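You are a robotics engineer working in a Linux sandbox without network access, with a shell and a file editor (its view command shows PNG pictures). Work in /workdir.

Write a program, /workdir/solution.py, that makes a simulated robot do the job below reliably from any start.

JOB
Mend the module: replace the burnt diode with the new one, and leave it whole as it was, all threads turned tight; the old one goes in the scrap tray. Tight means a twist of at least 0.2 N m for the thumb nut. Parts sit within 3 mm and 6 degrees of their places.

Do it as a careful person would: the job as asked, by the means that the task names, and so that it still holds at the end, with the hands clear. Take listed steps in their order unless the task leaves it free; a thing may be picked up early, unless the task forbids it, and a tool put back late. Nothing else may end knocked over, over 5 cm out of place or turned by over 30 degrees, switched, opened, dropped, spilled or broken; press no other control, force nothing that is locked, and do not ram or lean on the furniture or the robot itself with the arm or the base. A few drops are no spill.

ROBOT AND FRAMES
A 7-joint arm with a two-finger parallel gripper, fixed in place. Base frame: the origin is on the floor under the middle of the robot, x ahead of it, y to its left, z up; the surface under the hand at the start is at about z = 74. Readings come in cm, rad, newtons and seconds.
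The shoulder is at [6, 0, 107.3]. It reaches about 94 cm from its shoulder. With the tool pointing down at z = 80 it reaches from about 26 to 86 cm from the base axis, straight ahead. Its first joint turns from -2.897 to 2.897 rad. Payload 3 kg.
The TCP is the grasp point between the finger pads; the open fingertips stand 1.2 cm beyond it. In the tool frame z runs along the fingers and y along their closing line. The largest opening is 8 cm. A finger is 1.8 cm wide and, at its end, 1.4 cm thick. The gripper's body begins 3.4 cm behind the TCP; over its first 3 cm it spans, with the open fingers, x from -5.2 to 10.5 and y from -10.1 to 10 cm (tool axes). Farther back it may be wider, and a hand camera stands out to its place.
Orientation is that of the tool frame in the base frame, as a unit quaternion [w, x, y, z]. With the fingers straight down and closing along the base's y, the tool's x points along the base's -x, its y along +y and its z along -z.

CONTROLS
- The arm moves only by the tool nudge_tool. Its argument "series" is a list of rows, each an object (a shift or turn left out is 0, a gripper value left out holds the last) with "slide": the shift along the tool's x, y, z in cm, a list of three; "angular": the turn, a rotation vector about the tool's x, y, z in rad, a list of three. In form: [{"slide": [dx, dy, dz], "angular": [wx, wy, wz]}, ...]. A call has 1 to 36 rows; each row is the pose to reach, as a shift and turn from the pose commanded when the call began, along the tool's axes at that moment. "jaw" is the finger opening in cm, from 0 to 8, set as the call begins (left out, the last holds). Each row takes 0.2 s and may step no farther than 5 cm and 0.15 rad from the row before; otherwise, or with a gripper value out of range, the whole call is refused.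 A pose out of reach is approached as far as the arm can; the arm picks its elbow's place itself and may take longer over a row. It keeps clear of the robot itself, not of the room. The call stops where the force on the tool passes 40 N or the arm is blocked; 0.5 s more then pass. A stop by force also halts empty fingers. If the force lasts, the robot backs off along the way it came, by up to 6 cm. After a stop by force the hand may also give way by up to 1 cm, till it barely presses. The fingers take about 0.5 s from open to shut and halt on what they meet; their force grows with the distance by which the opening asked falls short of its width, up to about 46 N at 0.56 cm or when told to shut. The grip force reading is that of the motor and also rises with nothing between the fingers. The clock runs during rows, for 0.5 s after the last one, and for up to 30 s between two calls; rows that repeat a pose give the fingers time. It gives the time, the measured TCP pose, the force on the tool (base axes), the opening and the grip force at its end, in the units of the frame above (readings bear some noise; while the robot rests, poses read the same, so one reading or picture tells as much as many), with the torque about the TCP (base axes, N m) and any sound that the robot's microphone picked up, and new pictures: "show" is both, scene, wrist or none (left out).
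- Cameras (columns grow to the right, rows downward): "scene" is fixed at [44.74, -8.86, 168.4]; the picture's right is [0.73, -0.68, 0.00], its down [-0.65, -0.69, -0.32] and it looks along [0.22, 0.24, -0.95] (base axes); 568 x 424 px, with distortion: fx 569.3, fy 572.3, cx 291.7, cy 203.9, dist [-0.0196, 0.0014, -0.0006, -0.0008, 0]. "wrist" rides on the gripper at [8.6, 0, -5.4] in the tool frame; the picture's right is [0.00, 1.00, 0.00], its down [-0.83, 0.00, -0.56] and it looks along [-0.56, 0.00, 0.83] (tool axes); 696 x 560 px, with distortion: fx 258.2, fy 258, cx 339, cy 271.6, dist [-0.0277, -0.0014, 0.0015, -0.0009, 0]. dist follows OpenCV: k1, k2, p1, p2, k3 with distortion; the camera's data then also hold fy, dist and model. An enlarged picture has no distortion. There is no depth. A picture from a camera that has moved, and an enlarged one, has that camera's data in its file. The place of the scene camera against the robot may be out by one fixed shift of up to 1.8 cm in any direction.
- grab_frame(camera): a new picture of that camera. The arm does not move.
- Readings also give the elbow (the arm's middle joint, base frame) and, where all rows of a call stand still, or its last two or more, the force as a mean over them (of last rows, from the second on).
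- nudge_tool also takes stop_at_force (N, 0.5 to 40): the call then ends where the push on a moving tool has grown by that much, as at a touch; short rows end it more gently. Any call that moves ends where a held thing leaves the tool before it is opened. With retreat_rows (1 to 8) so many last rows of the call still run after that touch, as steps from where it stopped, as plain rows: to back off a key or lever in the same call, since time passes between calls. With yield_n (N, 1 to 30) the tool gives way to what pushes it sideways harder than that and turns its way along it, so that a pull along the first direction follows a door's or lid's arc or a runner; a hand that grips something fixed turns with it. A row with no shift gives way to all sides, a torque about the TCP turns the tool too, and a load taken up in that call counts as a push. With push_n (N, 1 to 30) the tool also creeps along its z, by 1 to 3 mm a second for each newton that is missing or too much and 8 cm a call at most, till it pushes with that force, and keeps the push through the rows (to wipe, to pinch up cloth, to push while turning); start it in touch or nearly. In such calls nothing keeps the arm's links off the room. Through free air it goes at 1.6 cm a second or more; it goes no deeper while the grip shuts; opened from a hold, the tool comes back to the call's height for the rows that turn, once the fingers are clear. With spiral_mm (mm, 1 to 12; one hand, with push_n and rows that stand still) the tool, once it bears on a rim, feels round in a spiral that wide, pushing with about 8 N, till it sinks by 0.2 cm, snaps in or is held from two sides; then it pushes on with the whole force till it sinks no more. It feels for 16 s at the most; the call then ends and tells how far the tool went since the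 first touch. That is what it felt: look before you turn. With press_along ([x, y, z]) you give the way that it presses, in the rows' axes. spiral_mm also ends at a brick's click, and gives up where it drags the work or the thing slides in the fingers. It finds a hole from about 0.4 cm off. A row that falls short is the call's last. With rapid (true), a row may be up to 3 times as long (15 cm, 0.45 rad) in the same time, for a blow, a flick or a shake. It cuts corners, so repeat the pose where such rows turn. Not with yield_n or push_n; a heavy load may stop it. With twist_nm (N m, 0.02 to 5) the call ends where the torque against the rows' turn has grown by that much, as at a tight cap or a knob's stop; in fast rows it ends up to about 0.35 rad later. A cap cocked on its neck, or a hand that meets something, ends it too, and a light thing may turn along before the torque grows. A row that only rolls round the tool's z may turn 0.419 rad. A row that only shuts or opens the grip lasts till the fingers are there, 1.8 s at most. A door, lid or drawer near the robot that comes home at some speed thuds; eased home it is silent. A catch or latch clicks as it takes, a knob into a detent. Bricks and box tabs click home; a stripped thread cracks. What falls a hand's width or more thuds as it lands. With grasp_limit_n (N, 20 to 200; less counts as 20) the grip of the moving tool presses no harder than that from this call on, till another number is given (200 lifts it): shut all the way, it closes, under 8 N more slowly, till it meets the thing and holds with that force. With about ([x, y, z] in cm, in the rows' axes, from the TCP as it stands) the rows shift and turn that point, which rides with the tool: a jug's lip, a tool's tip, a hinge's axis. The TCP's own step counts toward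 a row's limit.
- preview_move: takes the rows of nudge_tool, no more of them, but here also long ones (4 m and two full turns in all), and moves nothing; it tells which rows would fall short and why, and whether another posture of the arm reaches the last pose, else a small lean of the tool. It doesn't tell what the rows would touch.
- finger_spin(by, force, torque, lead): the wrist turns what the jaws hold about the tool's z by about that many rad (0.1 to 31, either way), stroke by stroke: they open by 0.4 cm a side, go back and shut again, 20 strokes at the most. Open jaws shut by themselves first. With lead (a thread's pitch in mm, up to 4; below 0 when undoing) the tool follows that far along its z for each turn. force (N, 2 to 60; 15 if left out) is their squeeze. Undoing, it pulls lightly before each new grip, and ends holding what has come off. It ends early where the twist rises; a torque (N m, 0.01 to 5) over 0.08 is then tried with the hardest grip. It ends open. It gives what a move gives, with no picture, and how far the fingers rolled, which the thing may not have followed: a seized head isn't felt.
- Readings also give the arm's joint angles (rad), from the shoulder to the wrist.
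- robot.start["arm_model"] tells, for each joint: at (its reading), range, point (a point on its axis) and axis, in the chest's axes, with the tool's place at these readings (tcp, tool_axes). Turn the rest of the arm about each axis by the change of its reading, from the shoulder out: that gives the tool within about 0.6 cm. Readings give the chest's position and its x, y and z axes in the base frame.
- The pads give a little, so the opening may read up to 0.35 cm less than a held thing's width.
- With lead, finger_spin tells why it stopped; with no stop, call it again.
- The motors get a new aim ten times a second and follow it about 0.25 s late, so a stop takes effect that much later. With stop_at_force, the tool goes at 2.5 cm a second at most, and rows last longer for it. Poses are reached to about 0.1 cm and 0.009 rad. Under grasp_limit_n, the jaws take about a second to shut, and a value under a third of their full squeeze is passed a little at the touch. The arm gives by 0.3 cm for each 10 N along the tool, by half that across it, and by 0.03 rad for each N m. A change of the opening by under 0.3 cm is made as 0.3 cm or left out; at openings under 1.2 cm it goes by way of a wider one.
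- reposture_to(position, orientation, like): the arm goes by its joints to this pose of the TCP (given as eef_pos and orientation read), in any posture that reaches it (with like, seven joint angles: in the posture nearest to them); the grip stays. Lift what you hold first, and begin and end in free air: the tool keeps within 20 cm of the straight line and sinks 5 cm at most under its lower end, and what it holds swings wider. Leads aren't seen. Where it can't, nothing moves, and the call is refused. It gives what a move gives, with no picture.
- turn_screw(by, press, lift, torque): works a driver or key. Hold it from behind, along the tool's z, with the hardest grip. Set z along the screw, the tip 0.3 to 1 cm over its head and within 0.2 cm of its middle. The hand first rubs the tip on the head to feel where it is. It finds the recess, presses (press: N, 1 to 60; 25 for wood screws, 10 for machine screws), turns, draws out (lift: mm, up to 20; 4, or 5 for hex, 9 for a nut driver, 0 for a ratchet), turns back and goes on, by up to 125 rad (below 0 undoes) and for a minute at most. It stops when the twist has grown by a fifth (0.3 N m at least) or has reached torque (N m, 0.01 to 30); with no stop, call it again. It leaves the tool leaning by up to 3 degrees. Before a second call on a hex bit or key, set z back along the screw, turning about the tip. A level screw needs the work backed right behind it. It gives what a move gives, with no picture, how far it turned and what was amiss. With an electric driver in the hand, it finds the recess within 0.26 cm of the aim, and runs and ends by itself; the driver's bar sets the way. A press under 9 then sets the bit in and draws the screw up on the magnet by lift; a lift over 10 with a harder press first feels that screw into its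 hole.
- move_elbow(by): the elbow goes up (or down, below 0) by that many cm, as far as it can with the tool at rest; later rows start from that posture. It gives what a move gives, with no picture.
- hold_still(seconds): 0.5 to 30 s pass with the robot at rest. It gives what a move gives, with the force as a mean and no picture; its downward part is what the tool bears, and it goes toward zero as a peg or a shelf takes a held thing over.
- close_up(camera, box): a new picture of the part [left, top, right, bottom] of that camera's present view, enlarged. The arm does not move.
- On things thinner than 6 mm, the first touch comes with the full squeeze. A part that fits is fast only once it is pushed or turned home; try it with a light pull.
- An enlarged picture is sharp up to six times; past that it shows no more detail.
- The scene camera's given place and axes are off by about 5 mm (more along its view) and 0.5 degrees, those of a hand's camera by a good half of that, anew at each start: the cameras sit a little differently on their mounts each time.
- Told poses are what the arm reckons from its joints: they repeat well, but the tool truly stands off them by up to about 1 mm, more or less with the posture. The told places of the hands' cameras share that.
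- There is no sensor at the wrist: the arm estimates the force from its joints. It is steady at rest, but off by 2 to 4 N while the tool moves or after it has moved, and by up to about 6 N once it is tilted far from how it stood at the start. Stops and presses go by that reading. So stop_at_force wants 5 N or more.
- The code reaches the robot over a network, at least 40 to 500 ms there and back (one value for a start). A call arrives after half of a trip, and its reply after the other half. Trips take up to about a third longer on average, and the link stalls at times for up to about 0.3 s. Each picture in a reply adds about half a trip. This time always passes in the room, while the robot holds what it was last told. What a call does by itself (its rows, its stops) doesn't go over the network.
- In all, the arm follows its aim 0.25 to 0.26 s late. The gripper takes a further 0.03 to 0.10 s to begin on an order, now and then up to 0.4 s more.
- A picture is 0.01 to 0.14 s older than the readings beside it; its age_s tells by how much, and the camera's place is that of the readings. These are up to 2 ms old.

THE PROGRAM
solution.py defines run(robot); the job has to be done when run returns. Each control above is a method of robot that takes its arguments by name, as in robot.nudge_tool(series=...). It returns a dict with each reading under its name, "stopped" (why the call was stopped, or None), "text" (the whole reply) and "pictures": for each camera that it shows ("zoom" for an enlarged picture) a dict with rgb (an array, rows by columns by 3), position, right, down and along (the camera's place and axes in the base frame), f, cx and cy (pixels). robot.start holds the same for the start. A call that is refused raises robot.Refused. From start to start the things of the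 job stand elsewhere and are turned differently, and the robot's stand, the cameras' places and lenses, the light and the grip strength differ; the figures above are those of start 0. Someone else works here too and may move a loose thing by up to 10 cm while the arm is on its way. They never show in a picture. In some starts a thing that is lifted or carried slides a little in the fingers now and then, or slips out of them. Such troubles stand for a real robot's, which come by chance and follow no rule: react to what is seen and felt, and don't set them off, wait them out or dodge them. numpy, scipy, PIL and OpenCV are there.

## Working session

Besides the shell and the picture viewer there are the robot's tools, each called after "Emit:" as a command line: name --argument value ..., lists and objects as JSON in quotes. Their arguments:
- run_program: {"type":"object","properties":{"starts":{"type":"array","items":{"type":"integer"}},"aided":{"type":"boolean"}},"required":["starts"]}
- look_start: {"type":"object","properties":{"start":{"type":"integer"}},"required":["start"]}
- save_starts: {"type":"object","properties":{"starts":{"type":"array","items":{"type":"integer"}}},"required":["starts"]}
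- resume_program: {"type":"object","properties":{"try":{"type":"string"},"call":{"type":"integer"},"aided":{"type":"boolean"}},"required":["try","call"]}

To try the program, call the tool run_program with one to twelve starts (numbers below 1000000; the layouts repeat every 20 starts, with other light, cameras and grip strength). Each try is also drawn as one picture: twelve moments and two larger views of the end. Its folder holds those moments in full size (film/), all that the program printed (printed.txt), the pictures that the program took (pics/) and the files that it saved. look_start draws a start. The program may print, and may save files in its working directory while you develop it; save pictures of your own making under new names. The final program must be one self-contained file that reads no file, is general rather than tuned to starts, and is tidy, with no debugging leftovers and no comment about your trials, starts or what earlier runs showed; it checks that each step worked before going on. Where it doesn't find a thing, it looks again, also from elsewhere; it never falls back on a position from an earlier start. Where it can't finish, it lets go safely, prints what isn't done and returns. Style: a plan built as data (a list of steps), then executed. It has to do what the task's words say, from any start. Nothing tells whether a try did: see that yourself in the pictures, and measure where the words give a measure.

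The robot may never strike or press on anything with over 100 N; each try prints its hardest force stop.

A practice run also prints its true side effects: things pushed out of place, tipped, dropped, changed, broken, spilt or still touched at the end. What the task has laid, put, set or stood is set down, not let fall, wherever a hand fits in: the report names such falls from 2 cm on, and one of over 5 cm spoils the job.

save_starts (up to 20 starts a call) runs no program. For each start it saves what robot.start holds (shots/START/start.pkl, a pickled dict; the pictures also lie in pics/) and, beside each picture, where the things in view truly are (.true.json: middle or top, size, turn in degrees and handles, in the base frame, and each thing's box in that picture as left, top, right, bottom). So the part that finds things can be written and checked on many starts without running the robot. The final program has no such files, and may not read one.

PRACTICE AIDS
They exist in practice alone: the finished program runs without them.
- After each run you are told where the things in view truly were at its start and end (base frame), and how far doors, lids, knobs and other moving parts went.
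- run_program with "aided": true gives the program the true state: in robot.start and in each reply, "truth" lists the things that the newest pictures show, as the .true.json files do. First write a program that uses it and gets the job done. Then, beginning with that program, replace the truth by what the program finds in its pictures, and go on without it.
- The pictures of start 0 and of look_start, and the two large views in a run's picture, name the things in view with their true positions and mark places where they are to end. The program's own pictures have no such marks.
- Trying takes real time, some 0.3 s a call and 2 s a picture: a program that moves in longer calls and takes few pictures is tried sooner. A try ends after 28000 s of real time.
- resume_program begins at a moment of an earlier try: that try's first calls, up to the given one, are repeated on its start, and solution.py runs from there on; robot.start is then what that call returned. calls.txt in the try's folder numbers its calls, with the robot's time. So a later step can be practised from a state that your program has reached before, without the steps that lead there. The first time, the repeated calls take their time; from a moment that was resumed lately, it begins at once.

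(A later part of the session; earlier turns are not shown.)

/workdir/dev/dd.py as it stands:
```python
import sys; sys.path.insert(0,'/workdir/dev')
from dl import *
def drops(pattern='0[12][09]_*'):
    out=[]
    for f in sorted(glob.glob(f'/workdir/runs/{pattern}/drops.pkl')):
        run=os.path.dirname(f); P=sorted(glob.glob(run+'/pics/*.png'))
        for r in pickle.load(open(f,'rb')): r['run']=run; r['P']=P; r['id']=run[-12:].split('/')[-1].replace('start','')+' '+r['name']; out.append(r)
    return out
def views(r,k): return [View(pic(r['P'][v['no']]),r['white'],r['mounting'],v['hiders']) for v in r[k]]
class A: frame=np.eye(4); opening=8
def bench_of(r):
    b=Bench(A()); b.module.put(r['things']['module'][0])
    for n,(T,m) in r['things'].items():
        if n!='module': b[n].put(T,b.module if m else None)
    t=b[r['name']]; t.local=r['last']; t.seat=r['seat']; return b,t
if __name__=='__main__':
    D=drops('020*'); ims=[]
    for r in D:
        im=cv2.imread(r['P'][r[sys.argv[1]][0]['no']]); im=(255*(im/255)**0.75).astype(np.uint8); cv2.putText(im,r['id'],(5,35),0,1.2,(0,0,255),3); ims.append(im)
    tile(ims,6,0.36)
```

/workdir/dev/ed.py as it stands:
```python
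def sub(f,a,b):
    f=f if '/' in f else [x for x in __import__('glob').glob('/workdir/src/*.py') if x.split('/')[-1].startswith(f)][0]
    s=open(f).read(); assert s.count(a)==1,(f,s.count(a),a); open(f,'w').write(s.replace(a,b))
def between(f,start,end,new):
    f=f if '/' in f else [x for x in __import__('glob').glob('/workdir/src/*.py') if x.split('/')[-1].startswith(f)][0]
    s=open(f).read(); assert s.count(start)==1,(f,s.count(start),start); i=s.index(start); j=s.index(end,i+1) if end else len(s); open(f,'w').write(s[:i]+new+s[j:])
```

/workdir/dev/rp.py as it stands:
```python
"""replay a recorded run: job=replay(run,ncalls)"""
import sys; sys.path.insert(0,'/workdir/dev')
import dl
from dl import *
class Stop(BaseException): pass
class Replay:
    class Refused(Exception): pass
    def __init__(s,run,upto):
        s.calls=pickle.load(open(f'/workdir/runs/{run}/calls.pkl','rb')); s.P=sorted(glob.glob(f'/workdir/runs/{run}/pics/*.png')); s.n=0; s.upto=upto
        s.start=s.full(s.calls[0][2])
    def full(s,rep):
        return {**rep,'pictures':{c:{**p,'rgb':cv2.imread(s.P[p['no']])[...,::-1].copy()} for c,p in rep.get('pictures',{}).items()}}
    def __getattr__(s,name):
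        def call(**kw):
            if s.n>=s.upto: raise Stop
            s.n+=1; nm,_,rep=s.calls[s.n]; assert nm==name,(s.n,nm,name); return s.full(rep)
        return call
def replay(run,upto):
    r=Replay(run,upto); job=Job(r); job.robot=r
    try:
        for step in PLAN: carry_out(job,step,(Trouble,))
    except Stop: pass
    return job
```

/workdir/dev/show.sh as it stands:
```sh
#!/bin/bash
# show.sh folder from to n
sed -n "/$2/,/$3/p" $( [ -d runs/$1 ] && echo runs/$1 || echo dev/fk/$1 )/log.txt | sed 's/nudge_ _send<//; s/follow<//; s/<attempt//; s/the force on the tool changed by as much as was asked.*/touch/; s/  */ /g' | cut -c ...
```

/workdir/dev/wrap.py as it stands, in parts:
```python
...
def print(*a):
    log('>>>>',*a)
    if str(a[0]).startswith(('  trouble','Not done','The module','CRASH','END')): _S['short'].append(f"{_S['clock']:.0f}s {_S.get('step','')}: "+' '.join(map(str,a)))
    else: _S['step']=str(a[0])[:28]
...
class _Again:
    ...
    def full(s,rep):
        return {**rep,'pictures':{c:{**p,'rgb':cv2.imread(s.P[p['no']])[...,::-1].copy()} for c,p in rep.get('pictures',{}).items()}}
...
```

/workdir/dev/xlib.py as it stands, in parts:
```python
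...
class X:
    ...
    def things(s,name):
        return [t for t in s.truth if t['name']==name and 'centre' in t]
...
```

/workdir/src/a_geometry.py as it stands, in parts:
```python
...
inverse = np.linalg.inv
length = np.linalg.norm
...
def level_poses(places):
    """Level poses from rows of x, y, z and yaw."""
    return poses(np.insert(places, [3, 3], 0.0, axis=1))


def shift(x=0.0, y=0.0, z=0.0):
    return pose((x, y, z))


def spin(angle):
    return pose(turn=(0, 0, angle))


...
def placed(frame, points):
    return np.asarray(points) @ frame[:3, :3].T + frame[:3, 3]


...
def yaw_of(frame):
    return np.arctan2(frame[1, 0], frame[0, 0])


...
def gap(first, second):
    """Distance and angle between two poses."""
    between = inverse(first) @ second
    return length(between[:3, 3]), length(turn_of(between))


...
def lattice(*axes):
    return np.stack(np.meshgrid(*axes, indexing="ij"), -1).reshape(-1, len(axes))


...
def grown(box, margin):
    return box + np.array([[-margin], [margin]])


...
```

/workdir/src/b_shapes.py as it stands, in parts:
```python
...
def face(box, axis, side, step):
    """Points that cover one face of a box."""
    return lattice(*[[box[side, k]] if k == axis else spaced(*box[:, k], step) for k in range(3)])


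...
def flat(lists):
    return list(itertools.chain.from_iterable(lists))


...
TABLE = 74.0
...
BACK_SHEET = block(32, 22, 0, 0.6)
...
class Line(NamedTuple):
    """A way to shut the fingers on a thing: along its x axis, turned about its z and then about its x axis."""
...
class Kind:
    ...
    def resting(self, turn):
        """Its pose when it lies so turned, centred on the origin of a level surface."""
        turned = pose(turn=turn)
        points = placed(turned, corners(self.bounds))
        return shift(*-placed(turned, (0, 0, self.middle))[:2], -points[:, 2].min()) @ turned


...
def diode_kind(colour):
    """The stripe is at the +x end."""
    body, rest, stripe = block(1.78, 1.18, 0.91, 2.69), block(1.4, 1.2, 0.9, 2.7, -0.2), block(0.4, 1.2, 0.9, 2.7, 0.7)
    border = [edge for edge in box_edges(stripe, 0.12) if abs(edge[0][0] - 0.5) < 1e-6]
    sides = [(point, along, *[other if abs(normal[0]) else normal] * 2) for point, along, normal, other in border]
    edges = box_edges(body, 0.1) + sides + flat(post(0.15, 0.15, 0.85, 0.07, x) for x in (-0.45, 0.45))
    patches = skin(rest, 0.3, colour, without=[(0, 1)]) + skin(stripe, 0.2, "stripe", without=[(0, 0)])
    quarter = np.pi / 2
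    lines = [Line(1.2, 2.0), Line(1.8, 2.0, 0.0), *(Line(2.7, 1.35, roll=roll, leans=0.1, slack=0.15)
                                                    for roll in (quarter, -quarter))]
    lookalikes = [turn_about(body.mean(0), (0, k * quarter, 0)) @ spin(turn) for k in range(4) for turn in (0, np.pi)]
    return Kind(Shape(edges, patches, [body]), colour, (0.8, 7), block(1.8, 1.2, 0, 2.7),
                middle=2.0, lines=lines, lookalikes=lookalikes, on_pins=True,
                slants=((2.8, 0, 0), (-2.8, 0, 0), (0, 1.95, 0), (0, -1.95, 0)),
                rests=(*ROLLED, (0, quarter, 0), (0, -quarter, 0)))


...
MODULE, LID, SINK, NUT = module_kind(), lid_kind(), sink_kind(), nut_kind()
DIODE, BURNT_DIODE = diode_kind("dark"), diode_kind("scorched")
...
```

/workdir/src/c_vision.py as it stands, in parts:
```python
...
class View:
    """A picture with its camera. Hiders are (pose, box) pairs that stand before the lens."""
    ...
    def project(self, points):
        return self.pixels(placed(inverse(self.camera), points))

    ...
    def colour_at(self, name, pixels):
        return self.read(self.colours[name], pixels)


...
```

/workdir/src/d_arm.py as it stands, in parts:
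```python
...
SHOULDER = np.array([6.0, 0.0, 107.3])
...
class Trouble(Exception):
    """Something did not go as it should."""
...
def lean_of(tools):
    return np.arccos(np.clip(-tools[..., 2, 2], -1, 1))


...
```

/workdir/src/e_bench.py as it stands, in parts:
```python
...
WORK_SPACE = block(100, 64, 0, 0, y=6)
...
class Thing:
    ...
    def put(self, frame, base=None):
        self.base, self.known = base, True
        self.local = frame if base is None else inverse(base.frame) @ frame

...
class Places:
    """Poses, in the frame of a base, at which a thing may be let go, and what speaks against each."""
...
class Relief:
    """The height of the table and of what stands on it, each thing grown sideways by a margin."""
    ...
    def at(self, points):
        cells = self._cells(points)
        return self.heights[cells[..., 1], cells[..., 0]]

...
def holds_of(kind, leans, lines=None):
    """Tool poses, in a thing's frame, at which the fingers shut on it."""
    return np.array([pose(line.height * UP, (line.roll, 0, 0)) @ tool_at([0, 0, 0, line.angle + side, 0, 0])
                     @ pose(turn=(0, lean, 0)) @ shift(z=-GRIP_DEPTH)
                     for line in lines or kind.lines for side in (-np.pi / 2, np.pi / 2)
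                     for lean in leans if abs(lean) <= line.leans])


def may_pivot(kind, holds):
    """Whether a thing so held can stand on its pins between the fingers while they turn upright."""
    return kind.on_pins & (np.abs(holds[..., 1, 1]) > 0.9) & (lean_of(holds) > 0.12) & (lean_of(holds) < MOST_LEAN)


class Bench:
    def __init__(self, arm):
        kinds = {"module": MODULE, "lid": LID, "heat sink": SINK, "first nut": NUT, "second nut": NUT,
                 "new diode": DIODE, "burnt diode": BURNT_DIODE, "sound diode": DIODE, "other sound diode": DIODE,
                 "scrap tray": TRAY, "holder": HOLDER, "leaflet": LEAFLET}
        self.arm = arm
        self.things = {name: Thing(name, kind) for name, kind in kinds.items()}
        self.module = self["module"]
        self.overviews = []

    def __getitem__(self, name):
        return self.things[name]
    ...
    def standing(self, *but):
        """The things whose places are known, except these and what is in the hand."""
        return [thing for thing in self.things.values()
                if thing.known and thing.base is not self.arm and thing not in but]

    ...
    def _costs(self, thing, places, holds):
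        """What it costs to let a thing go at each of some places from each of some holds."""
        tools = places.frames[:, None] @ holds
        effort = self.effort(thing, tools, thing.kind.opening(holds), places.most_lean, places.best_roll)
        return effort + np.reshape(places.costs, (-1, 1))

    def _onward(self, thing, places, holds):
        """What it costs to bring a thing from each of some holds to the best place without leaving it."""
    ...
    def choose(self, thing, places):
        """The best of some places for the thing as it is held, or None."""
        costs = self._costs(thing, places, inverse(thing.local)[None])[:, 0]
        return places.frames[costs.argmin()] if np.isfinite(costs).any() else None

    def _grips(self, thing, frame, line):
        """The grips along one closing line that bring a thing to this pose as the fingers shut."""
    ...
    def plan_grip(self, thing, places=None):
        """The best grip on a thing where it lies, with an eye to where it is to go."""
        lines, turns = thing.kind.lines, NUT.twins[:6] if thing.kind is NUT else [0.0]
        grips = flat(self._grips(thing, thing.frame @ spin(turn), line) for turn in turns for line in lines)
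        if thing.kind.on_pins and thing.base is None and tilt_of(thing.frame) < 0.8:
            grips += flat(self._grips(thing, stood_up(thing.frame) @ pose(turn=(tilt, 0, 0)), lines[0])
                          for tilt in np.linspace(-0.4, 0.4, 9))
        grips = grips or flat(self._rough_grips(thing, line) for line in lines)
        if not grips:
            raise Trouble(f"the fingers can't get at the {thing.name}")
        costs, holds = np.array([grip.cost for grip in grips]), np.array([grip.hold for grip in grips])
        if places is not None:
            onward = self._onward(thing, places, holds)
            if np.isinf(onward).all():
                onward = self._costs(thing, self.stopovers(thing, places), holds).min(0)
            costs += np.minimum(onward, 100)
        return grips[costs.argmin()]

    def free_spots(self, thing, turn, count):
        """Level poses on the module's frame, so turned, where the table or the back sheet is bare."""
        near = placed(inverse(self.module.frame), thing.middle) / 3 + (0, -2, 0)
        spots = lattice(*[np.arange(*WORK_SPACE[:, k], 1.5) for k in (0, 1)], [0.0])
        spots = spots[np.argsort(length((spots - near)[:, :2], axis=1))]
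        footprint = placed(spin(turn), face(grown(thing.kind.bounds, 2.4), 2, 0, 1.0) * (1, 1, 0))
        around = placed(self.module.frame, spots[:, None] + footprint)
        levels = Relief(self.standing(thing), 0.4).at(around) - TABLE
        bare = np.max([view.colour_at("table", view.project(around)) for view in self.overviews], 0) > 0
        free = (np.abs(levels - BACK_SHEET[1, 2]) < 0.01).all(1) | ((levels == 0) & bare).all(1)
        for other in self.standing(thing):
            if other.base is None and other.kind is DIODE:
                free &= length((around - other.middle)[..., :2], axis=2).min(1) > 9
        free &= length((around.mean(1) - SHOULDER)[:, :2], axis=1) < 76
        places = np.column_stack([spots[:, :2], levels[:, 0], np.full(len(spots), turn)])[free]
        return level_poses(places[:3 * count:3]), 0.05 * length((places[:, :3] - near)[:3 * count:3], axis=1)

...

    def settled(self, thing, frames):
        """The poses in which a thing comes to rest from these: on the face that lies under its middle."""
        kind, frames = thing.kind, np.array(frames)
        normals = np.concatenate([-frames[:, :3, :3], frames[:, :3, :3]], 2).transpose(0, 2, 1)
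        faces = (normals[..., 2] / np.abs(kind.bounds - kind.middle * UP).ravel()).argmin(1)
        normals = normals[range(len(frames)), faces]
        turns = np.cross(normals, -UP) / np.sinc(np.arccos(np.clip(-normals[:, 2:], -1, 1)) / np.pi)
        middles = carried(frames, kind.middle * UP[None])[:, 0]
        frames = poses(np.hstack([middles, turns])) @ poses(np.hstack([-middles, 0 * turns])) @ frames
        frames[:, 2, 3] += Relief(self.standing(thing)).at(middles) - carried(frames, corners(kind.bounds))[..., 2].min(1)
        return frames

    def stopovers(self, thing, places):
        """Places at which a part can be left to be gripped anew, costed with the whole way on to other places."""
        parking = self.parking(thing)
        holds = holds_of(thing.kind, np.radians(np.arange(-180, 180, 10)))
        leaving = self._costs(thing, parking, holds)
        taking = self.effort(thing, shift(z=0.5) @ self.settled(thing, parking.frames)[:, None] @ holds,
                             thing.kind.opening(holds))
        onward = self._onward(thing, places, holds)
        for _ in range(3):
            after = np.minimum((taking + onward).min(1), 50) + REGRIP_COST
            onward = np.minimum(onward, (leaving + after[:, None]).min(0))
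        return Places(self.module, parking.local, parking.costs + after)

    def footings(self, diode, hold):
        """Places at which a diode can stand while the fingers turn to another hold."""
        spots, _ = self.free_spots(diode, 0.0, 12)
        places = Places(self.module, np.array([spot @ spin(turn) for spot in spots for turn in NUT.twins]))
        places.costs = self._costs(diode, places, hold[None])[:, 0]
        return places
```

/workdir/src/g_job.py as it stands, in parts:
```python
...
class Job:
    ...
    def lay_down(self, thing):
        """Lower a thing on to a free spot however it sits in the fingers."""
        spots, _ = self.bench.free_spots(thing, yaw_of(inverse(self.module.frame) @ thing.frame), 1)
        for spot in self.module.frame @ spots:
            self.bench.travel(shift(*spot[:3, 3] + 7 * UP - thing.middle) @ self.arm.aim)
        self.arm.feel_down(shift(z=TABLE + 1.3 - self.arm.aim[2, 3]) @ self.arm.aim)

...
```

View /workdir/runs/022_start114/film.png

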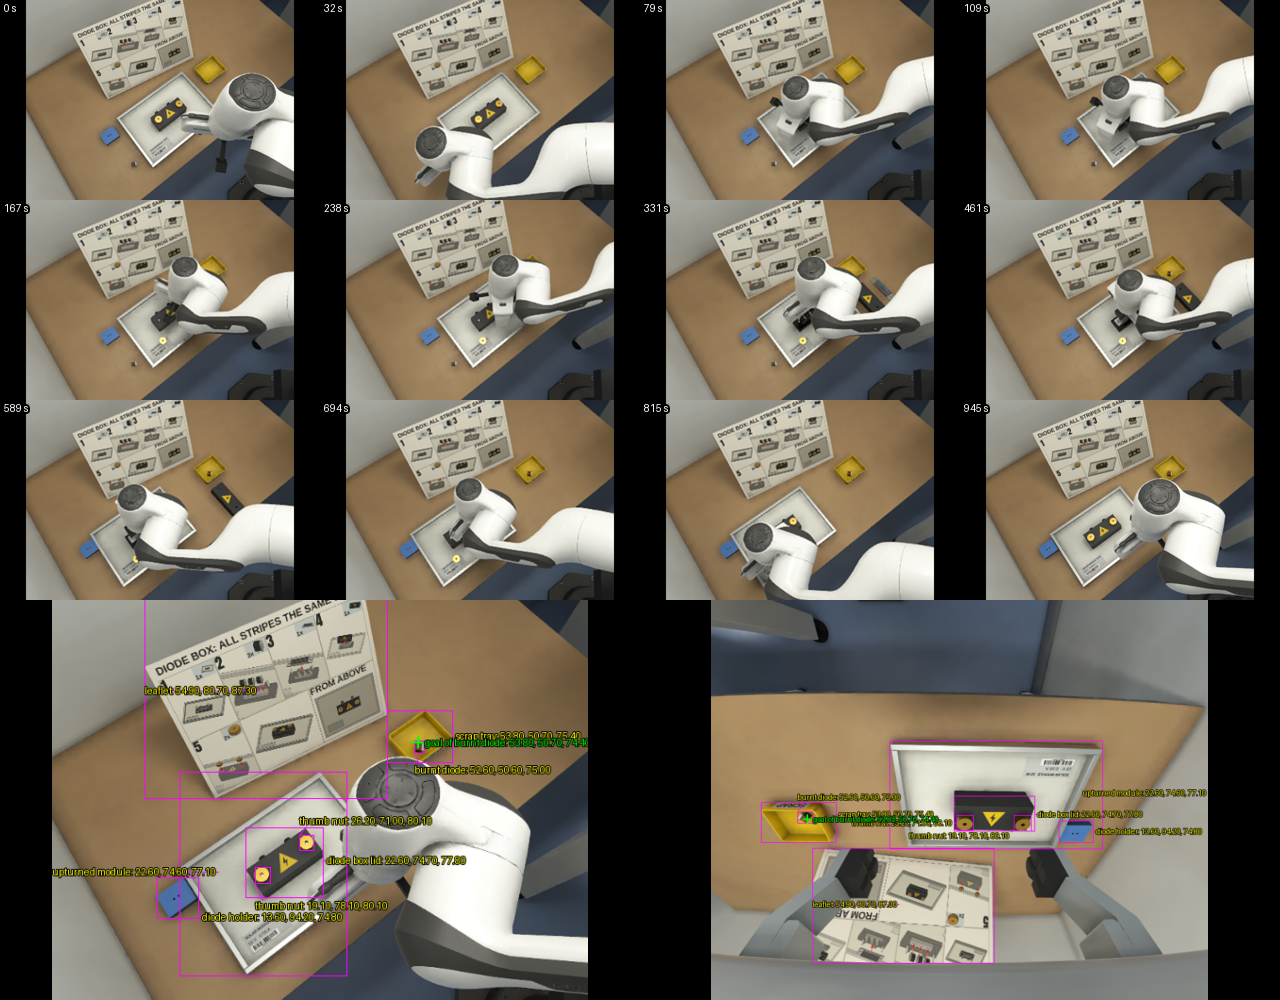

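```bash
cd /workdir; dev/show.sh 022_start114 "#217" "screw the second" 200 215 | grep -E "stopped|>>>>|put (lid|module)|colours find_mod" | head -22;  echo; dev/show.sh 022_start107 "#168" "put the heat sink" 600 215 | grep -E "press|>>>>|put new|passed|blocked|#17[0-9].*feel" | head -48
```

```text
[ 529.0 #217] put module _set_module<find_module<confirm_module [ 21.81 73.79 74. 0. 0. -45.17] err [-0.79 -0.81 0.05] yaw -0.2 tilt 0
[ 536.7 #219] colours find_module<confirm_module<seat [62] 0.41 [ 22.7 74.33 74. 0. 0. -45.73]
[ 546.1 #220] travel 36 {} [ 41.48 13.73 104.2 ] F [-4.5, 10.6, -2.5] w 5.76 34.8 q7 0.463 stopped in row 36: the force on the tool passed its limit at 40 N (the readings are from after the stop); the MISS [-2. 4.95
[ 546.1 #220] >>>> trouble: the arm was held up on its way
[ 555.0 #223] >>>> trouble: the arm was held up on its way
[ 560.5 #225] feel 20 {'stop_at_force': 6.0} [41.08 42.88 78.31] F [-0.2, -0.4, 0.4] w 5.5 41.7 q7 -0.134 stopped in row 12: touch
[ 561.8 #226] feel 11 {'stop_at_force': 6.0} [41.12 42.92 78.31] F [0.3, -0.5, -0.7] w 5.5 41.8 q7 -0.133 stopped in row 2: touch
[ 561.8 #226] put lid lose<recover [ 41.16 42.97 74.23 0.05 -0.24 -136.64] err [0.15 0.08 0.23] yaw -1.6 tilt 0
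[ 583.1 #236] put lid note<_identify<find [ 41.08 42.8 74. -0. -0. -135.52] err [ 0.08 -0.1 0. ] yaw -0.5 tilt 0
[ 589.4 #238] put module inspect<bring<seat [ 22.73 74.53 74. 0. 0. -45.34] err [ 0.13 -0.07 0.05] yaw -0.3 tilt 0
[ 591.3 #240] put module inspect<bring<seat [ 22.74 74.56 74. 0. 0. -45.32] err [ 0.14 -0.04 0.05] yaw -0.3 tilt 0
[ 595.9 #242] put lid check<pick<bring [ 41.07 42.81 74. -0. -0. -135.73] err [ 0.07 -0.09 0. ] yaw -0.7 tilt 0
[ 603.9 #246] put lid seize<pick<bring hand [ 41.07 42.8 74. -0.15 0. -135.59] err [-0.02 -0. -0. ] yaw -0.6 tilt 0
[ 611.3 #249] put lid check_in_hand<hover<bring hand [ 22.72 74.6 80.98 0.17 0.28 -45.61] err [ 0.13 -0.01 -0.02] yaw -0.6 tilt 0
[ 617.8 #252] feel 19 {'stop_at_force': 6.0} [22.83 74.59 79.09] F [0.7, 0.1, -0.5] w 5.54 44.9 q7 -0.983 stopped in row 18: touch
[ 620.6 #254] feel 5 {'stop_at_force': 6.0} [22.8 74.63 79.09] F [0.1, -0.5, 0.0] w 5.54 45.1 q7 -0.983 stopped in row 4: touch
[ 626.2 #258] put module inspect<inspect_twice<sits_right [ 22.68 74.68 74. 0. 0. -45.51] err [0.08 0.08 0.05] yaw -0.5 tilt 0
[ 630.6 #260] >>>> screw the second thumb nut on tight

[ 390.2 #171] put new diode check_in_hand<hover<bring hand [ 60.72 19.57 80.96 -0.16 0.35 -91.37] err [-0.07 -0.03 -0.09] yaw -0.4 tilt 1
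[ 394.8 #174] feel 21 {'stop_at_force': 6.0} [60.89 19.85 78.79] F [-1.2, -1.3, 2.1] w 1.09 45.6 q7 1.749 stopped in row 14: touch
[ 395.9 #175] feel 10 {'stop_at_force': 6.0} [60.88 19.85 78.79] F [-2.0, -1.5, 1.0] w 1.09 46.2 q7 1.749 stopped in row 3: touch
[ 398.5 #176] nudge_ press_down<seat<fit 10 {'push_n': 8, 'press_along': [9.600057600328083e-05, 0.005656033936203799, 0.9999839999039994]} [60.89 19.86 78.79] F [-4.3, -2.2, 6.9] w 1.09 46.1 q7 1.749
[ 401.6 #177] nudge_ press_down<seat<fit 10 {'push_n': 24, 'press_along': [9.600057600328083e-05, 0.005656033936203799, 0.9999839999039994], 'spiral_mm': 3} [60.98 19.67 78.78] F [0.3, -0.1, 0.5] w 1.09 46.2 q7 1.74
[ 401.6 #178] put new diode check_in_hand<seat<fit hand [ 60.88 19.47 75.93 -1.28 -1.36 -91.77] err [-0.12 -0.09 -0.12] yaw 0.2 tilt 1
[ 401.6 #178] >>>> trouble: the new diode does not go home
[ 409.2 #181] put new diode check_in_hand<hover<set_down hand [54.16 20.46 77.68 -1.42 2.38 58.93] err [-0.01 0.11 -0.07] yaw 0.9 tilt 2
[ 413.7 #183] put new diode leave<set_down<put_aside [54.34 20.4 74.6 0. 0. 58.28] err [-0.06 0.1 -0.05] yaw 0.3 tilt 1
[ 433.5 #193] put new diode note<_identify<find [54.84 20.06 75.2 81.32 45.74 45.74] err [-0.1 0.06 -0. ] yaw 0.7 tilt 90
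[ 445.3 #197] put new diode check<pick<bring [54.82 20.03 75.2 81.12 46.25 46.25] err [-0.12 0.04 -0. ] yaw 1.4 tilt 90
[ 455.7 #201] put new diode seize<pick<bring hand [54.57 19.34 75.18 73.69 62.13 65.08] err [ 0.11 0.06 -0.1 ] yaw -0.8 tilt 90
[ 461.2 #204] put new diode check_in_hand<hover<set_down hand [52.23 19.03 78.61 72.25 68.84 66.24] err [-0.03 0.17 0.06] yaw -0.7 tilt 91
[ 465.9 #206] put new diode leave<set_down<bring [52.37 18.94 75.2 70.11 67.98 67.98] err [-0.08 0.1 -0. ] yaw -0.8 tilt 89
[ 478.6 #212] put new diode check<pick<bring [52.38 18.94 75.2 70.22 67.8 67.8 ] err [ 0.03 0.1 -0. ] yaw -2.0 tilt 90
[ 487.1 #216] put new diode seize<pick<bring hand [52.37 18.9 75.2 70.24 67.9 67.62] err [-0.08 0.05 0. ] yaw -1.1 tilt 90
[ 493.9 #219] put new diode check_in_hand<hover<set_down hand [ 57.42 6.64 78.58 32.52 111.24 107.05] err [-0.06 0.08 0.02] yaw -0.5 tilt 90
[ 498.8 #221] put new diode leave<set_down<bring [ 57.48 6.53 75.2 31.1 109.31 109.31] err [-0.01 0.18 -0. ] yaw -0.8 tilt 88
[ 509.0 #227] put new diode check<pick<bring [ 57.49 6.47 75.2 31.05 109.35 109.35] err [ 0. 0.12 -0. ] yaw -0.7 tilt 90
[ 517.7 #231] put new diode seize<pick<bring hand [ 57.51 6.46 75.2 31.08 109.15 109.31] err [ 0.02 0.01 -0. ] yaw -0.8 tilt 90
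[ 522.6 #234] put new diode check_in_hand<hover<set_down hand [ 57.43 6.53 78.56 31.93 111.06 107.41] err [-0.06 0.07 0.02] yaw -1.1 tilt 90
[ 527.3 #236] put new diode leave<set_down<bring [ 57.5 6.54 75.2 31.1 109.31 109.31] err [ 0.01 0.09 -0. ] yaw -0.8 tilt 88
[ 536.9 #242] put new diode check<pick<bring [ 57.45 6.5 75.2 31.6 108.94 108.94] err [-0.03 0.14 -0. ] yaw -1.4 tilt 90
[ 545.2 #246] put new diode seize<pick<bring hand [ 57.46 6.49 75.2 31.7 108.89 109.05] err [ 0.09 0.03 -0. ] yaw 0.6 tilt 90
[ 550.2 #249] put new diode check_in_hand<hover<set_down hand [ 57.47 6.53 78.62 31.77 110.78 107.84] err [-0.01 0.08 0.08] yaw 0.0 tilt 90
[ 555.0 #251] put new diode leave<set_down<bring [ 57.48 6.54 75.2 31.11 109.3 109.3 ] err [-0.01 0.09 -0. ] yaw 0.2 tilt 89
[ 564.7 #257] put new diode check<pick<bring [ 57.48 6.51 75.2 30.54 109.72 109.72] err [-0.02 0.07 -0. ] yaw 0.9 tilt 90
[ 573.2 #261] put new diode seize<pick<bring hand [ 57.48 6.51 75.21 30.42 109.95 109.46] err [0.08 0.07 0. ] yaw 0.9 tilt 90
[ 578.2 #264] put new diode check_in_hand<hover<set_down hand [ 57.46 6.61 78.5 31.47 110.72 107.64] err [-0.02 0.15 -0.04] yaw -0.0 tilt 90
[ 582.9 #266] put new diode leave<set_down<bring [ 57.48 6.53 75.2 31.14 109.28 109.28] err [ 0.1 0.18 -0. ] yaw 0.2 tilt 88
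[ 592.5 #272] put new diode check<pick<bring [ 57.35 6.5 75.2 32.09 108.58 108.58] err [-0.01 0.14 -0. ] yaw -0.9 tilt 90
[ 600.9 #276] put new diode seize<pick<bring hand [ 57.41 6.47 75.2 32.35 108.58 108.58] err [0.04 0.1 0. ] yaw -1.0 tilt 90
[ 606.0 #279] put new diode check_in_hand<hover<set_down hand [ 57.4 6.64 78.59 31.99 111.12 107.59] err [0.02 0.18 0.04] yaw -1.0 tilt 90
[ 610.6 #281] put new diode leave<set_down<bring [ 57.49 6.55 75.2 31.11 109.31 109.31] err [-0. 0.1 -0. ] yaw 0.2 tilt 88
[ 620.4 #287] put new diode check<pick<bring [ 57.45 6.49 75.2 30.35 109.85 109.85] err [-0.06 0.05 -0. ] yaw 0.1 tilt 90
[ 628.8 #291] put new diode seize<pick<bring hand [ 57.46 6.49 75.2 30.07 109.88 110.04] err [ 0.05 0.05 -0. ] yaw 0.3 tilt 90
[ 633.9 #294] put new diode check_in_hand<hover<set_down hand [ 57.48 6.57 78.55 31.86 112.08 107.44] err [-0.02 0.12 -0.01] yaw 0.5 tilt 90
[ 638.5 #296] put new diode leave<set_down<bring [ 57.49 6.53 75.2 31.13 109.29 109.29] err [-0. 0.18 -0. ] yaw 0.2 tilt 88
[ 648.4 #302] put new diode check<pick<bring [ 57.47 6.47 75.2 30.75 109.56 109.56] err [-0.02 0.12 -0. ] yaw 0.6 tilt 90
[ 656.8 #306] put new diode seize<pick<bring hand [ 57.52 6.44 75.2 30.64 109.63 109.47] err [ 0.02 -0.01 0. ] yaw 0.7 tilt 90
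[ 661.7 #309] put new diode check_in_hand<hover<set_down hand [ 57.42 6.54 78.55 31.77 110.32 107.88] err [0.04 0.09 0.02] yaw 0.8 tilt 90
[ 666.4 #311] put new diode leave<set_down<bring [ 57.49 6.52 75.2 31.1 109.31 109.31] err [ 0. 0.07 -0. ] yaw 0.2 tilt 89
[ 669.8 #313] >>>> trouble: no grip on the new diode suits its place
[ 679.3 #319] put new diode check<pick<bring [ 57.45 6.51 75.2 30.86 109.48 109.48] err [-0.04 0.06 -0. ] yaw 0.5 tilt 90
[ 687.9 #323] put new diode seize<pick<bring hand [ 57.45 6.51 75.2 31.04 109.53 109.37] err [0.06 0.06 0. ] yaw 0.4 tilt 90
[ 693.1 #326] put new diode check_in_hand<hover<set_down hand [ 57.45 6.63 78.57 31.49 111.1 108.06] err [-0.05 0.08 0.04] yaw 0.4 tilt 90
[ 697.6 #328] put new diode leave<set_down<bring [ 57.5 6.54 75.2 31.12 109.3 109.3 ] err [ 0.01 0.08 -0. ] yaw 0.2 tilt 88
[ 707.2 #334] put new diode check<pick<bring [ 57.48 6.5 75.2 30.69 109.61 109.61] err [-0.02 0.05 -0. ] yaw 0.7 tilt 90
```

```bash
cd /workdir; dev/show.sh 022_start107 "#168" "#178" 600 420 | grep -v "fit fit_s"; grep -n "passed" runs/022_start107/log.txt | cut -c1-330; dev/show.sh 022_start107 "#334" "put the heat sink" 600 215 | grep -E "press|>>>>|put new diode (leave|pivot)" | cut -c1-150
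```

```text
[ 383.9 #168] lift 6 {} [44.19 31.19 78.84] F [-1.1, -1.4, -0.6] w 1.09 45.8 q7 -0.593
[ 388.9 #169] travel 22 {} [59.36 20.7 83.45] F [-0.6, 0.0, 0.0] w 1.09 45.7 q7 1.552
[ 390.2 #170] travel 4 {} [60.83 19.71 83.83] F [-0.5, -0.1, 0.6] w 1.09 45.2 q7 1.773
[ 390.2 #171] put new diode check_in_hand<hover<bring hand [ 60.72 19.57 80.96 -0.16 0.35 -91.37] err [-0.07 -0.03 -0.09] yaw -0.4 tilt 1
[ 390.2 #172] fit confirm_module<seat<fit pic [43] share 0.89 change [-0.01 -0.03 0. 0. 0. -0.15] 0.1s
[ 391.5 #173] move 2 {} [60.91 19.84 83.86] F [-0.5, -0.3, -0.2] w 1.09 46.4 q7 1.782
[ 394.8 #174] feel 21 {'stop_at_force': 6.0} [60.89 19.85 78.79] F [-1.2, -1.3, 2.1] w 1.09 45.6 q7 1.749 stopped in row 14: touch
[ 395.9 #175] feel 10 {'stop_at_force': 6.0} [60.88 19.85 78.79] F [-2.0, -1.5, 1.0] w 1.09 46.2 q7 1.749 stopped in row 3: touch
[ 398.5 #176] nudge_ press_down<seat<fit 10 {'push_n': 8, 'press_along': [9.600057600328083e-05, 0.005656033936203799, 0.9999839999039994]} [60.89 19.86 78.79] F [-4.3, -2.2, 6.9] w 1.09 46.1 q7 1.749
[ 401.6 #177] nudge_ press_down<seat<fit 10 {'push_n': 24, 'press_along': [9.600057600328083e-05, 0.005656033936203799, 0.9999839999039994], 'spiral_mm': 3} [60.98 19.67 78.78] F [0.3, -0.1, 0.5] w 1.09 46.2 q7 1.747 stopped in row 10: the force on the tool passed its limit at 40 N (the readings are from after the stop); the 
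255:[ 401.6 #177]      nudge_ press_down<seat<fit 10 {'push_n': 24, 'press_along': [9.600057600328083e-05, 0.005656033936203799, 0.9999839999039994], 'spiral_mm': 3} [60.98 19.67 78.78] F [0.3, -0.1, 0.5] w 1.09 46.2 q7 1.747 stopped in row 10: the force on the tool passed its limit at 40 N (the readings are from after the stop)
[ 726.8 #343] put new diode leave<set_down<bring [52.35 18.94 75.2 70.11 67.97 67.97] err [ 0. 0.1 -0. ] yaw -0.8 tilt 89
[ 761.8 #358] put new diode leave<set_down<bring [ 59.29 32.23 77.3 2.83 179.98 0. ] err [-0.01 0.33 -0.15] yaw 1.2 tilt 160
[ 820.7 #381] put new diode leave<set_down<bring [ 52.73 22.92 75.5 109.31 -31.1 109.31] err [-0.03 0.01 -0.4 ] yaw 100.3 tilt 112
[ 876.3 #404] put new diode leave<set_down<bring [ 56.43 20.3 75.5 -1.36 -89.99 -1.36] err [ 0.08 0.04 -0. ] yaw -176.0 tilt 91
[ 909.8 #419] put new diode leave<set_down<bring [ 66.09 9.99 75.5 68. -70.1 68. ] err [-0.05 0.14 -0. ] yaw 104.0 tilt 91
[ 940.1 #435] put new diode pivot<bring<seat [ 62.24 32.13 74.6 0. 0. 118.27] err [ 0.04 0.03 -0.05] yaw 0.3 tilt 1
[ 959.8 #446] nudge_ press_down<seat<fit 10 {'push_n': 8, 'press_along': [0.02971184964712371, 0.0009098116689851624, 0.9995580914750647]} [60.92 19.6
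[ 968.5 #447] nudge_ press_down<seat<fit 10 {'push_n': 24, 'press_along': [0.031102339374233748, -0.00048391192802923685, 0.9995160880719709], 'spiral
[ 977.4 #453] >>>> put the heat sink back
```

```bash
cd /workdir; export OMP_NUM_THREADS=1 OPENBLAS_NUM_THREADS=1; cat > dev/q5.py <<'E'
from rp import *
j=replay('022_start107',227); b=j.bench; t=b['new diode']; P=Places(b.module,t.seat[None],most_lean=.25)
j.arm.robot=j.eyes.robot=None; j.robot=None
pickle.dump(({n:(x.local,None if x.base is None else 'm',x.known,x.seat) for n,x in b.things.items()},[(v.picture,v.hiders) for v in b.overviews],j.eyes.white['wrist'],j.eyes.mounting),open('/workdir/dev/b107.pkl','wb'))
E
python dev/q5.py >/dev/null; cat > dev/q6.py <<'E'
from dd import *
def load():
    T,V,w,m=pickle.load(open('/workdir/dev/b107.pkl','rb')); b=Bench(A())
    for n,(l,base,k,seat) in T.items(): x=b[n]; x.local,x.base,x.known,x.seat=l,(b.module if base else None),k,seat
    b.overviews=[View(p,w,m,h) for p,h in V]; return b
if __name__=='__main__':
    b=load(); t=b['new diode']; P=Places(b.module,t.seat[None],most_lean=.25); M=b.module.frame
    print(inverse(M)@t.frame)
    S=b.stopovers(t,P); up=np.round(S.local[:,2,:3],1)
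    for u in np.unique(up,axis=0): print(u,np.sort(S.costs[(up==u).all(1)])[[0,3,10]])
    print(np.unique(S.local[:,:3,3].round(0)[(up[:,2]==1)],axis=0).tolist())
    grips=flat(b._grips(t,t.frame,l) for l in DIODE.lines); H=np.array([g.hold for g in grips]); C=b._costs(t,S,H)
    for g,c in zip(grips,C.T): print(g.width,round(np.degrees(lean_of(g.hold))),round(g.cost,1),round(c.min(),1),up[c.argmin()],g.hold[:3,3])
E
python dev/q6.py
```

```text
[[-0.499  0.    -0.867 13.3  ]
 [-0.867  0.     0.499 -2.999]
 [ 0.     1.    -0.     1.2  ]
 [ 0.     0.     0.     1.   ]]
[-1.  0.  0.] [16.014 19.733 20.128]
[-0.9  0.  -0.4] [16.714 20.433 20.828]
[ 0. -1.  0.] [53.239 53.239 53.239]
[ 0.  -0.3 -0.9] [29.171 29.4   29.556]
[ 0.  0. -1.] [28.471 28.7   28.856]
[0. 0. 1.] [23.758 23.838 23.995]
[ 0.   0.3 -0.9] [29.171 29.4   29.556]
[0. 1. 0.] [53.239 53.239 53.239]
[ 0.9  0.  -0.4] [16.714 20.433 20.828]
[1. 0. 0.] [16.014 19.733 20.128]
[[-11.0, -0.0, 1.0], [1.0, -6.0, 1.0], [8.0, 7.0, 1.0], [10.0, -17.0, 0.0], [12.0, -2.0, 1.0], [12.0, 2.0, 1.0], [12.0, 7.0, 1.0]]
1.8 110 3.5 54.4 [0. 1. 0.] [0.    1.244 1.726]
1.8 105 2.2 54.2 [0. 1. 0.] [0.    1.092 1.793]
1.8 100 1.8 53.9 [0. 1. 0.] [0.    1.038 1.861]
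1.8 95 1.3 53.6 [0. 1. 0.] [0.    0.974 1.93 ]
1.8 90 0.8 53.4 [0. 1. 0.] [0.  0.9 2. ]
1.8 85 1.8 53.6 [0. 1. 0.] [0.    0.974 2.07 ]
1.8 95 5.2 53.6 [0. 1. 0.] [0.    1.338 1.93 ]
1.8 100 4.3 53.9 [0. 1. 0.] [0.    1.038 1.861]
1.8 105 4.5 54.2 [0. 1. 0.] [0.    1.092 1.793]
1.8 110 4.7 54.4 [0. 1. 0.] [0.    1.135 1.726]
1.8 115 4.8 54.7 [0. 1. 0.] [0.    1.168 1.662]
1.8 120 4.9 54.9 [0. 1. 0.] [0.    1.189 1.6  ]
1.8 125 4.9 55.2 [0. 1. 0.] [0.    1.199 1.541]
```

```bash
cd /workdir/dev; export OMP_NUM_THREADS=1 OPENBLAS_NUM_THREADS=1; python - <<'E'
from ed import *
sub('b','Line(1.8, 2.0, 0.0)','Line(1.8, 1.6, 0.0)')
E
cat > q3.py <<'E'
from q6 import *
b=load(); t=b['new diode']; P=Places(b.module,t.seat[None],most_lean=.25); M=b.module.frame
rng=np.random.default_rng(int(sys.argv[1]))
for rest in DIODE.rests[1:3]*2+DIODE.rests[3:]:
    while 1:
        x,y=rng.uniform(-30,15),rng.uniform(-16,12); t.base=None; R=Relief(b.standing(t),1.5); z=R.at(placed(M,(x,y,0)))-74
        if z<.7 and length((placed(M,(x,y,0))-SHOULDER)[:2])<84: break
    t.put(M@shift(x,y,z)@spin(rng.uniform(0,6.3))@DIODE.resting(rest)); out=[]; t0=time.time()
    for i in range(7):
        try: g=b.plan_grip(t,P)
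        except Trouble: out.append('NOGRIP'); break
        b.arm.frame=g.tool; t.put(t.frame,b.arm)
        out.append(f"[w{g.width} {np.degrees(lean_of(g.hold)):.0f}]")
        if b.choose(t,P) is not None: out.append('SEAT'); break
        if may_pivot(t.kind,inverse(t.local)):
            hold=min(holds_of(DIODE,[0.0],[DIODE.lines[0]]),key=lambda hold: gap(hold,inverse(t.local))[1])
            out.append('PIVOT' if b.choose(t,b.footings(t,hold)) is not None else 'NOFOOT'); break
        goal=b.choose(t,b.stopovers(t,P))
        if goal is None: out.append('NONE'); break
        t.put(b.settled(t,[goal])[0]); out.append(str(np.round(goal[2,:3],1)).replace(' ','')+str(np.round((inverse(M)@goal)[:2,3])))
    print(np.round(rest,1),(round(x),round(y)),*out,f'{time.time()-t0:.0f}s')
E
(python q3.py 1 & python q3.py 2; wait) | cut -c1-260
```

```text
[1.6 0.  0. ] (-24, 11) [w1.8 110] [0.1.0.][-13.   0.] [w1.8 130] [0.0.3-0.9][-11.   0.] [w1.2 130] [-0.90.-0.4][-1. -8.] [w1.2 90] [-1.0.0.][-9. -0.] [w1.2 40] PIVOT 18s
[-1.6  0.   0. ] (-11, 7) [w1.8 80] [0.-1.0.][-10.   1.] [w1.8 35] [0.0.1.][-12.   1.] [w1.2 0] SEAT 11s
[1.6 0.  0. ] (-24, -5) [w1.8 90] [0.1.0.][-2. -4.] [w1.8 90] [0.1.0.][-0. -4.] [w1.8 90] [0.1.0.][-0. -4.] [w1.8 90] [0.1.0.][-0. -4.] [w1.8 90] [0.1.0.][-0. -4.] [w1.8 90] [0.1.0.][-0. -4.] [w1.8 90] [0.1.0.][-0. -4.] 27s
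[-1.6  0.   0. ] (14, -2) [w1.8 90] [0.-1.0.][12. -2.] [w1.8 110] [0.-0.3-0.9][-10.   3.] [w1.2 160] [0.90.-0.4][-13.  -0.] [w1.2 95] [1.0.0.][-9. -0.] [w1.2 40] PIVOT 18s
[3.1 0.  0. ] (-28, -1) [w1.2 155] [-0.90.-0.4][-12.  -2.] [w1.2 90] [-1.0.0.][-9. -0.] [w1.2 40] PIVOT 8s
[0.  1.6 0. ] (9, 9) [w1.2 90] [-1.0.0.][13.  2.] [w1.2 90] [-1.0.0.][13. -3.] [w1.2 85] [-1.0.0.][-9. -0.] [w1.2 40] PIVOT 13s
[ 0.  -1.6  0. ] (-18, -16) [w1.2 90] [1.0.0.][-11. -14.] [w1.2 55] PIVOT 5s
[1.6 0.  0. ] (-22, -14) [w1.8 140] [0.0.3-0.9][-12. -15.] [w1.2 135] [-0.90.-0.4][ -9. -16.] [w1.2 40] PIVOT 9s
[-1.6  0.   0. ] (-23, -4) [w1.8 90] [0.-1.0.][-2. -4.] [w1.8 90] [0.-1.0.][-0. -4.] [w1.8 90] [0.-1.0.][-0. -4.] [w1.8 90] [0.-1.0.][-0. -4.] [w1.8 90] [0.-1.0.][-0. -4.] [w1.8 90] [0.-1.0.][-0. -4.] [w1.8 90] [0.-1.0.][-0. -4.] 28s
[1.6 0.  0. ] (-11, 2) [w1.8 110] [0.0.3-0.9][-10.  -0.] [w1.2 155] [0.90.-0.4][-3. -8.] [w1.2 100] [0.90.-0.4][-9. -0.] [w1.2 40] PIVOT 12s
[-1.6  0.   0. ] (1, -5) [w2.7 90] [0.-1.0.][-10.  -3.] [w1.8 35] [0.0.1.][-12.   1.] [w1.2 0] SEAT 11s
[3.1 0.  0. ] (10, 6) [w1.8 180] [0.0.-1.][12. -0.] [w1.2 160] [0.90.-0.4][13. -2.] [w1.2 85] [1.0.0.][-9. -0.] [w1.2 40] PIVOT 13s
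[0.  1.6 0. ] (12, -3) [w1.2 90] [-1.0.0.][ 0. -5.] [w1.2 80] [-1.0.0.][ 0. -5.] [w1.2 80] [-1.0.0.][ 0. -5.] [w1.2 80] [-1.0.0.][ 0. -5.] [w1.2 80] [-1.0.0.][ 0. -5.] [w1.2 80] [-1.0.0.][ 0. -5.] [w1.2 80] [-1.0.0.][ 0. -5.] 27s
[ 0.  -1.6  0. ] (-25, -13) [w1.2 55] PIVOT 0s
```

```bash
cd /workdir/dev; export OMP_NUM_THREADS=1 OPENBLAS_NUM_THREADS=1; cat > p2.py <<'E'
from ed import *
between('e','    def free_spots(self','    def settled(self','''    def free_spots(self, thing, turn, scattered=False):
        """Level poses on the module's frame, so turned, where the table or the back sheet is bare, and their costs.

        Either a few near the thing, or more of them from all over.
        """
        spots = lattice(*[np.arange(*WORK_SPACE[:, k], 1.5) for k in (0, 1)], [0.0])
        footprint = placed(spin(turn), face(grown(thing.kind.bounds, 2.4), 2, 0, 1.0) * (1, 1, 0))
        around = placed(self.module.frame, spots[:, None] + footprint)
        levels = Relief(self.standing(thing), 0.4).at(around) - TABLE
        bare = np.max([view.colour_at("table", view.project(around)) for view in self.overviews], 0) > 0
        free = (np.abs(levels - BACK_SHEET[1, 2]) < 0.01).all(1) | ((levels == 0) & bare).all(1)
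        for other in self.standing(thing):
            if other.base is None and other.kind is DIODE:
                free &= length((around - other.middle)[..., :2], axis=2).min(1) > 9
        free &= length((around.mean(1) - SHOULDER)[:, :2], axis=1) < 76
        places = np.column_stack([spots[:, :2], levels[:, 0], np.full(len(spots), turn)])[free]
        near = placed(inverse(self.module.frame), thing.middle) / 3 + (0, -2, 0)
        costs = 0.05 * length((places[:, :3] - near)[:, :2], axis=1)
        chosen = self.shuffle[self.shuffle < len(places)][:16] if scattered else np.argsort(costs)[:21:3]
        return level_poses(places[chosen]), costs[chosen]

    def parking(self, thing, scattered=False):
        """Places at which a part can wait, upright if that can be done."""
        kind, options = thing.kind, []
        small = length(kind.bounds[1, :2]) < 3
        lies = [(kind.resting(kind.rests[0]), 20.0 * kind.on_pins)]
        lies += [(shift(z=0.3) @ kind.resting(rest), 6.0 * (not kind.on_pins)) for rest in kind.rests[1:]]
        lies += [(shift(z=0.2) @ kind.resting(slant), 0.7) for slant in kind.slants]
        for way in (0.0,) if small else (0.0, np.pi / 2):
            for spot, far in zip(*self.free_spots(thing, way, scattered)):
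                options += [(spot @ spin(turn) @ lie, far + cost)
                            for turn in np.arange(0, 6.2, np.pi / 6 if small else np.pi) for lie, cost in lies]
        if not options:
            raise Trouble(f"there is no free place for the {thing.name}")
        return Places(self.module, *map(np.array, zip(*options)))

''')
sub('e','''        parking = self.parking(thing)
''','''        parking = self.parking(thing, scattered=True)
''')
sub('e','''        onward = self._onward(thing, places, holds)
        for _ in range(3):
''','''        taking[thing.kind.on_pins & (parking.local[:, 2, 2] > 0.9)] = np.inf
        onward = self._onward(thing, places, holds)
        for _ in range(3):
''')
sub('e','''        spots, _ = self.free_spots(diode, 0.0, 12)
        places = Places(self.module, np.array([spot @ spin(turn) for spot in spots for turn in NUT.twins]))
        places.costs = self._costs(diode, places, hold[None])[:, 0]
''','''        spots, costs = self.free_spots(diode, 0.0, scattered=True)
        turned = np.reshape([spot @ spin(turn) for spot in spots for turn in NUT.twins], (-1, 4, 4))
        places = Places(self.module, turned, np.repeat(costs, len(NUT.twins)))
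        places.costs = self._costs(diode, places, hold[None])[:, 0]
''')
sub('e','''        self.overviews = []
''','''        self.overviews = []
        self.shuffle = np.random.default_rng(0).permutation(3000)
''')
sub('g','''yaw_of(inverse(self.module.frame) @ thing.frame), 1)
        for spot in self.module.frame @ spots:''','''yaw_of(inverse(self.module.frame) @ thing.frame))
        for spot in self.module.frame @ spots[:1]:''')
E
python p2.py; (python q3.py 1 & python q3.py 2; wait) | cut -c1-260
```

```text
[1.6 0.  0. ] (-22, -14) [w1.8 135] [0.0.3-0.9][-27.  -8.] [w1.2 165] [0.90.-0.4][-30.  -8.] [w1.2 55] PIVOT 21s
[-1.6  0.   0. ] (-23, -4) [w1.8 90] [0.-1.0.][-28.  -9.] [w1.8 135] [0.-0.3-0.9][-27.  -8.] [w1.2 165] [-0.90.-0.4][-30.  -8.] [w1.2 55] PIVOT 29s
[1.6 0.  0. ] (-11, 2) [w1.8 105] [0.0.3-0.9][-26.  -7.] [w1.2 165] [0.90.-0.4][-30.  -8.] [w1.2 55] PIVOT 21s
[-1.6  0.   0. ] (1, -5) [w2.7 90] [0.-1.0.][-28.  -9.] [w1.8 135] [0.-0.3-0.9][-27.  -8.] [w1.2 165] [-0.90.-0.4][-30.  -8.] [w1.2 55] PIVOT 39s
[3.1 0.  0. ] (10, 6) [w1.2 165] [0.90.-0.4][-30.  -8.] [w1.2 55] PIVOT 12s
[0.  1.6 0. ] (12, -3) [w1.2 90] [-1.0.0.][-24.  -7.] [w1.2 40] PIVOT 12s
[ 0.  -1.6  0. ] (-25, -13) [w1.2 55] PIVOT 0s
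[1.6 0.  0. ] (-24, 11) [w1.8 105] [0.1.0.][-26. -10.] [w1.8 105] [0.0.3-0.9][-26.  -7.] [w1.2 165] [0.90.-0.4][-30.  -8.] [w1.2 55] PIVOT 35s
[-1.6  0.   0. ] (-11, 7) [w1.8 90] [0.-1.0.][-28.  -9.] [w1.8 135] [0.-0.3-0.9][-27.  -8.] [w1.2 165] [-0.90.-0.4][-30.  -8.] [w1.2 55] PIVOT 34s
[1.6 0.  0. ] (-24, -5) [w1.8 90] [0.1.0.][-28.  -9.] [w1.8 135] [0.0.3-0.9][-27.  -8.] [w1.2 165] [0.90.-0.4][-30.  -8.] [w1.2 55] PIVOT 35s
[-1.6  0.   0. ] (14, -2) [w1.8 90] [0.-1.0.][-26. -10.] [w1.8 105] [0.-0.3-0.9][-26.  -7.] [w1.2 165] [-0.90.-0.4][-30.  -8.] [w1.2 55] PIVOT 37s
[3.1 0.  0. ] (-28, -1) [w1.2 165] [-0.90.-0.4][-30.  -8.] [w1.2 55] PIVOT 12s
[0.  1.6 0. ] (9, 9) [w1.2 90] [-1.0.0.][-24.  -7.] [w1.2 40] PIVOT 13s
[ 0.  -1.6  0. ] (-18, -16) [w1.2 90] [1.0.0.][-26.  -6.] [w1.2 55] PIVOT 11s
```

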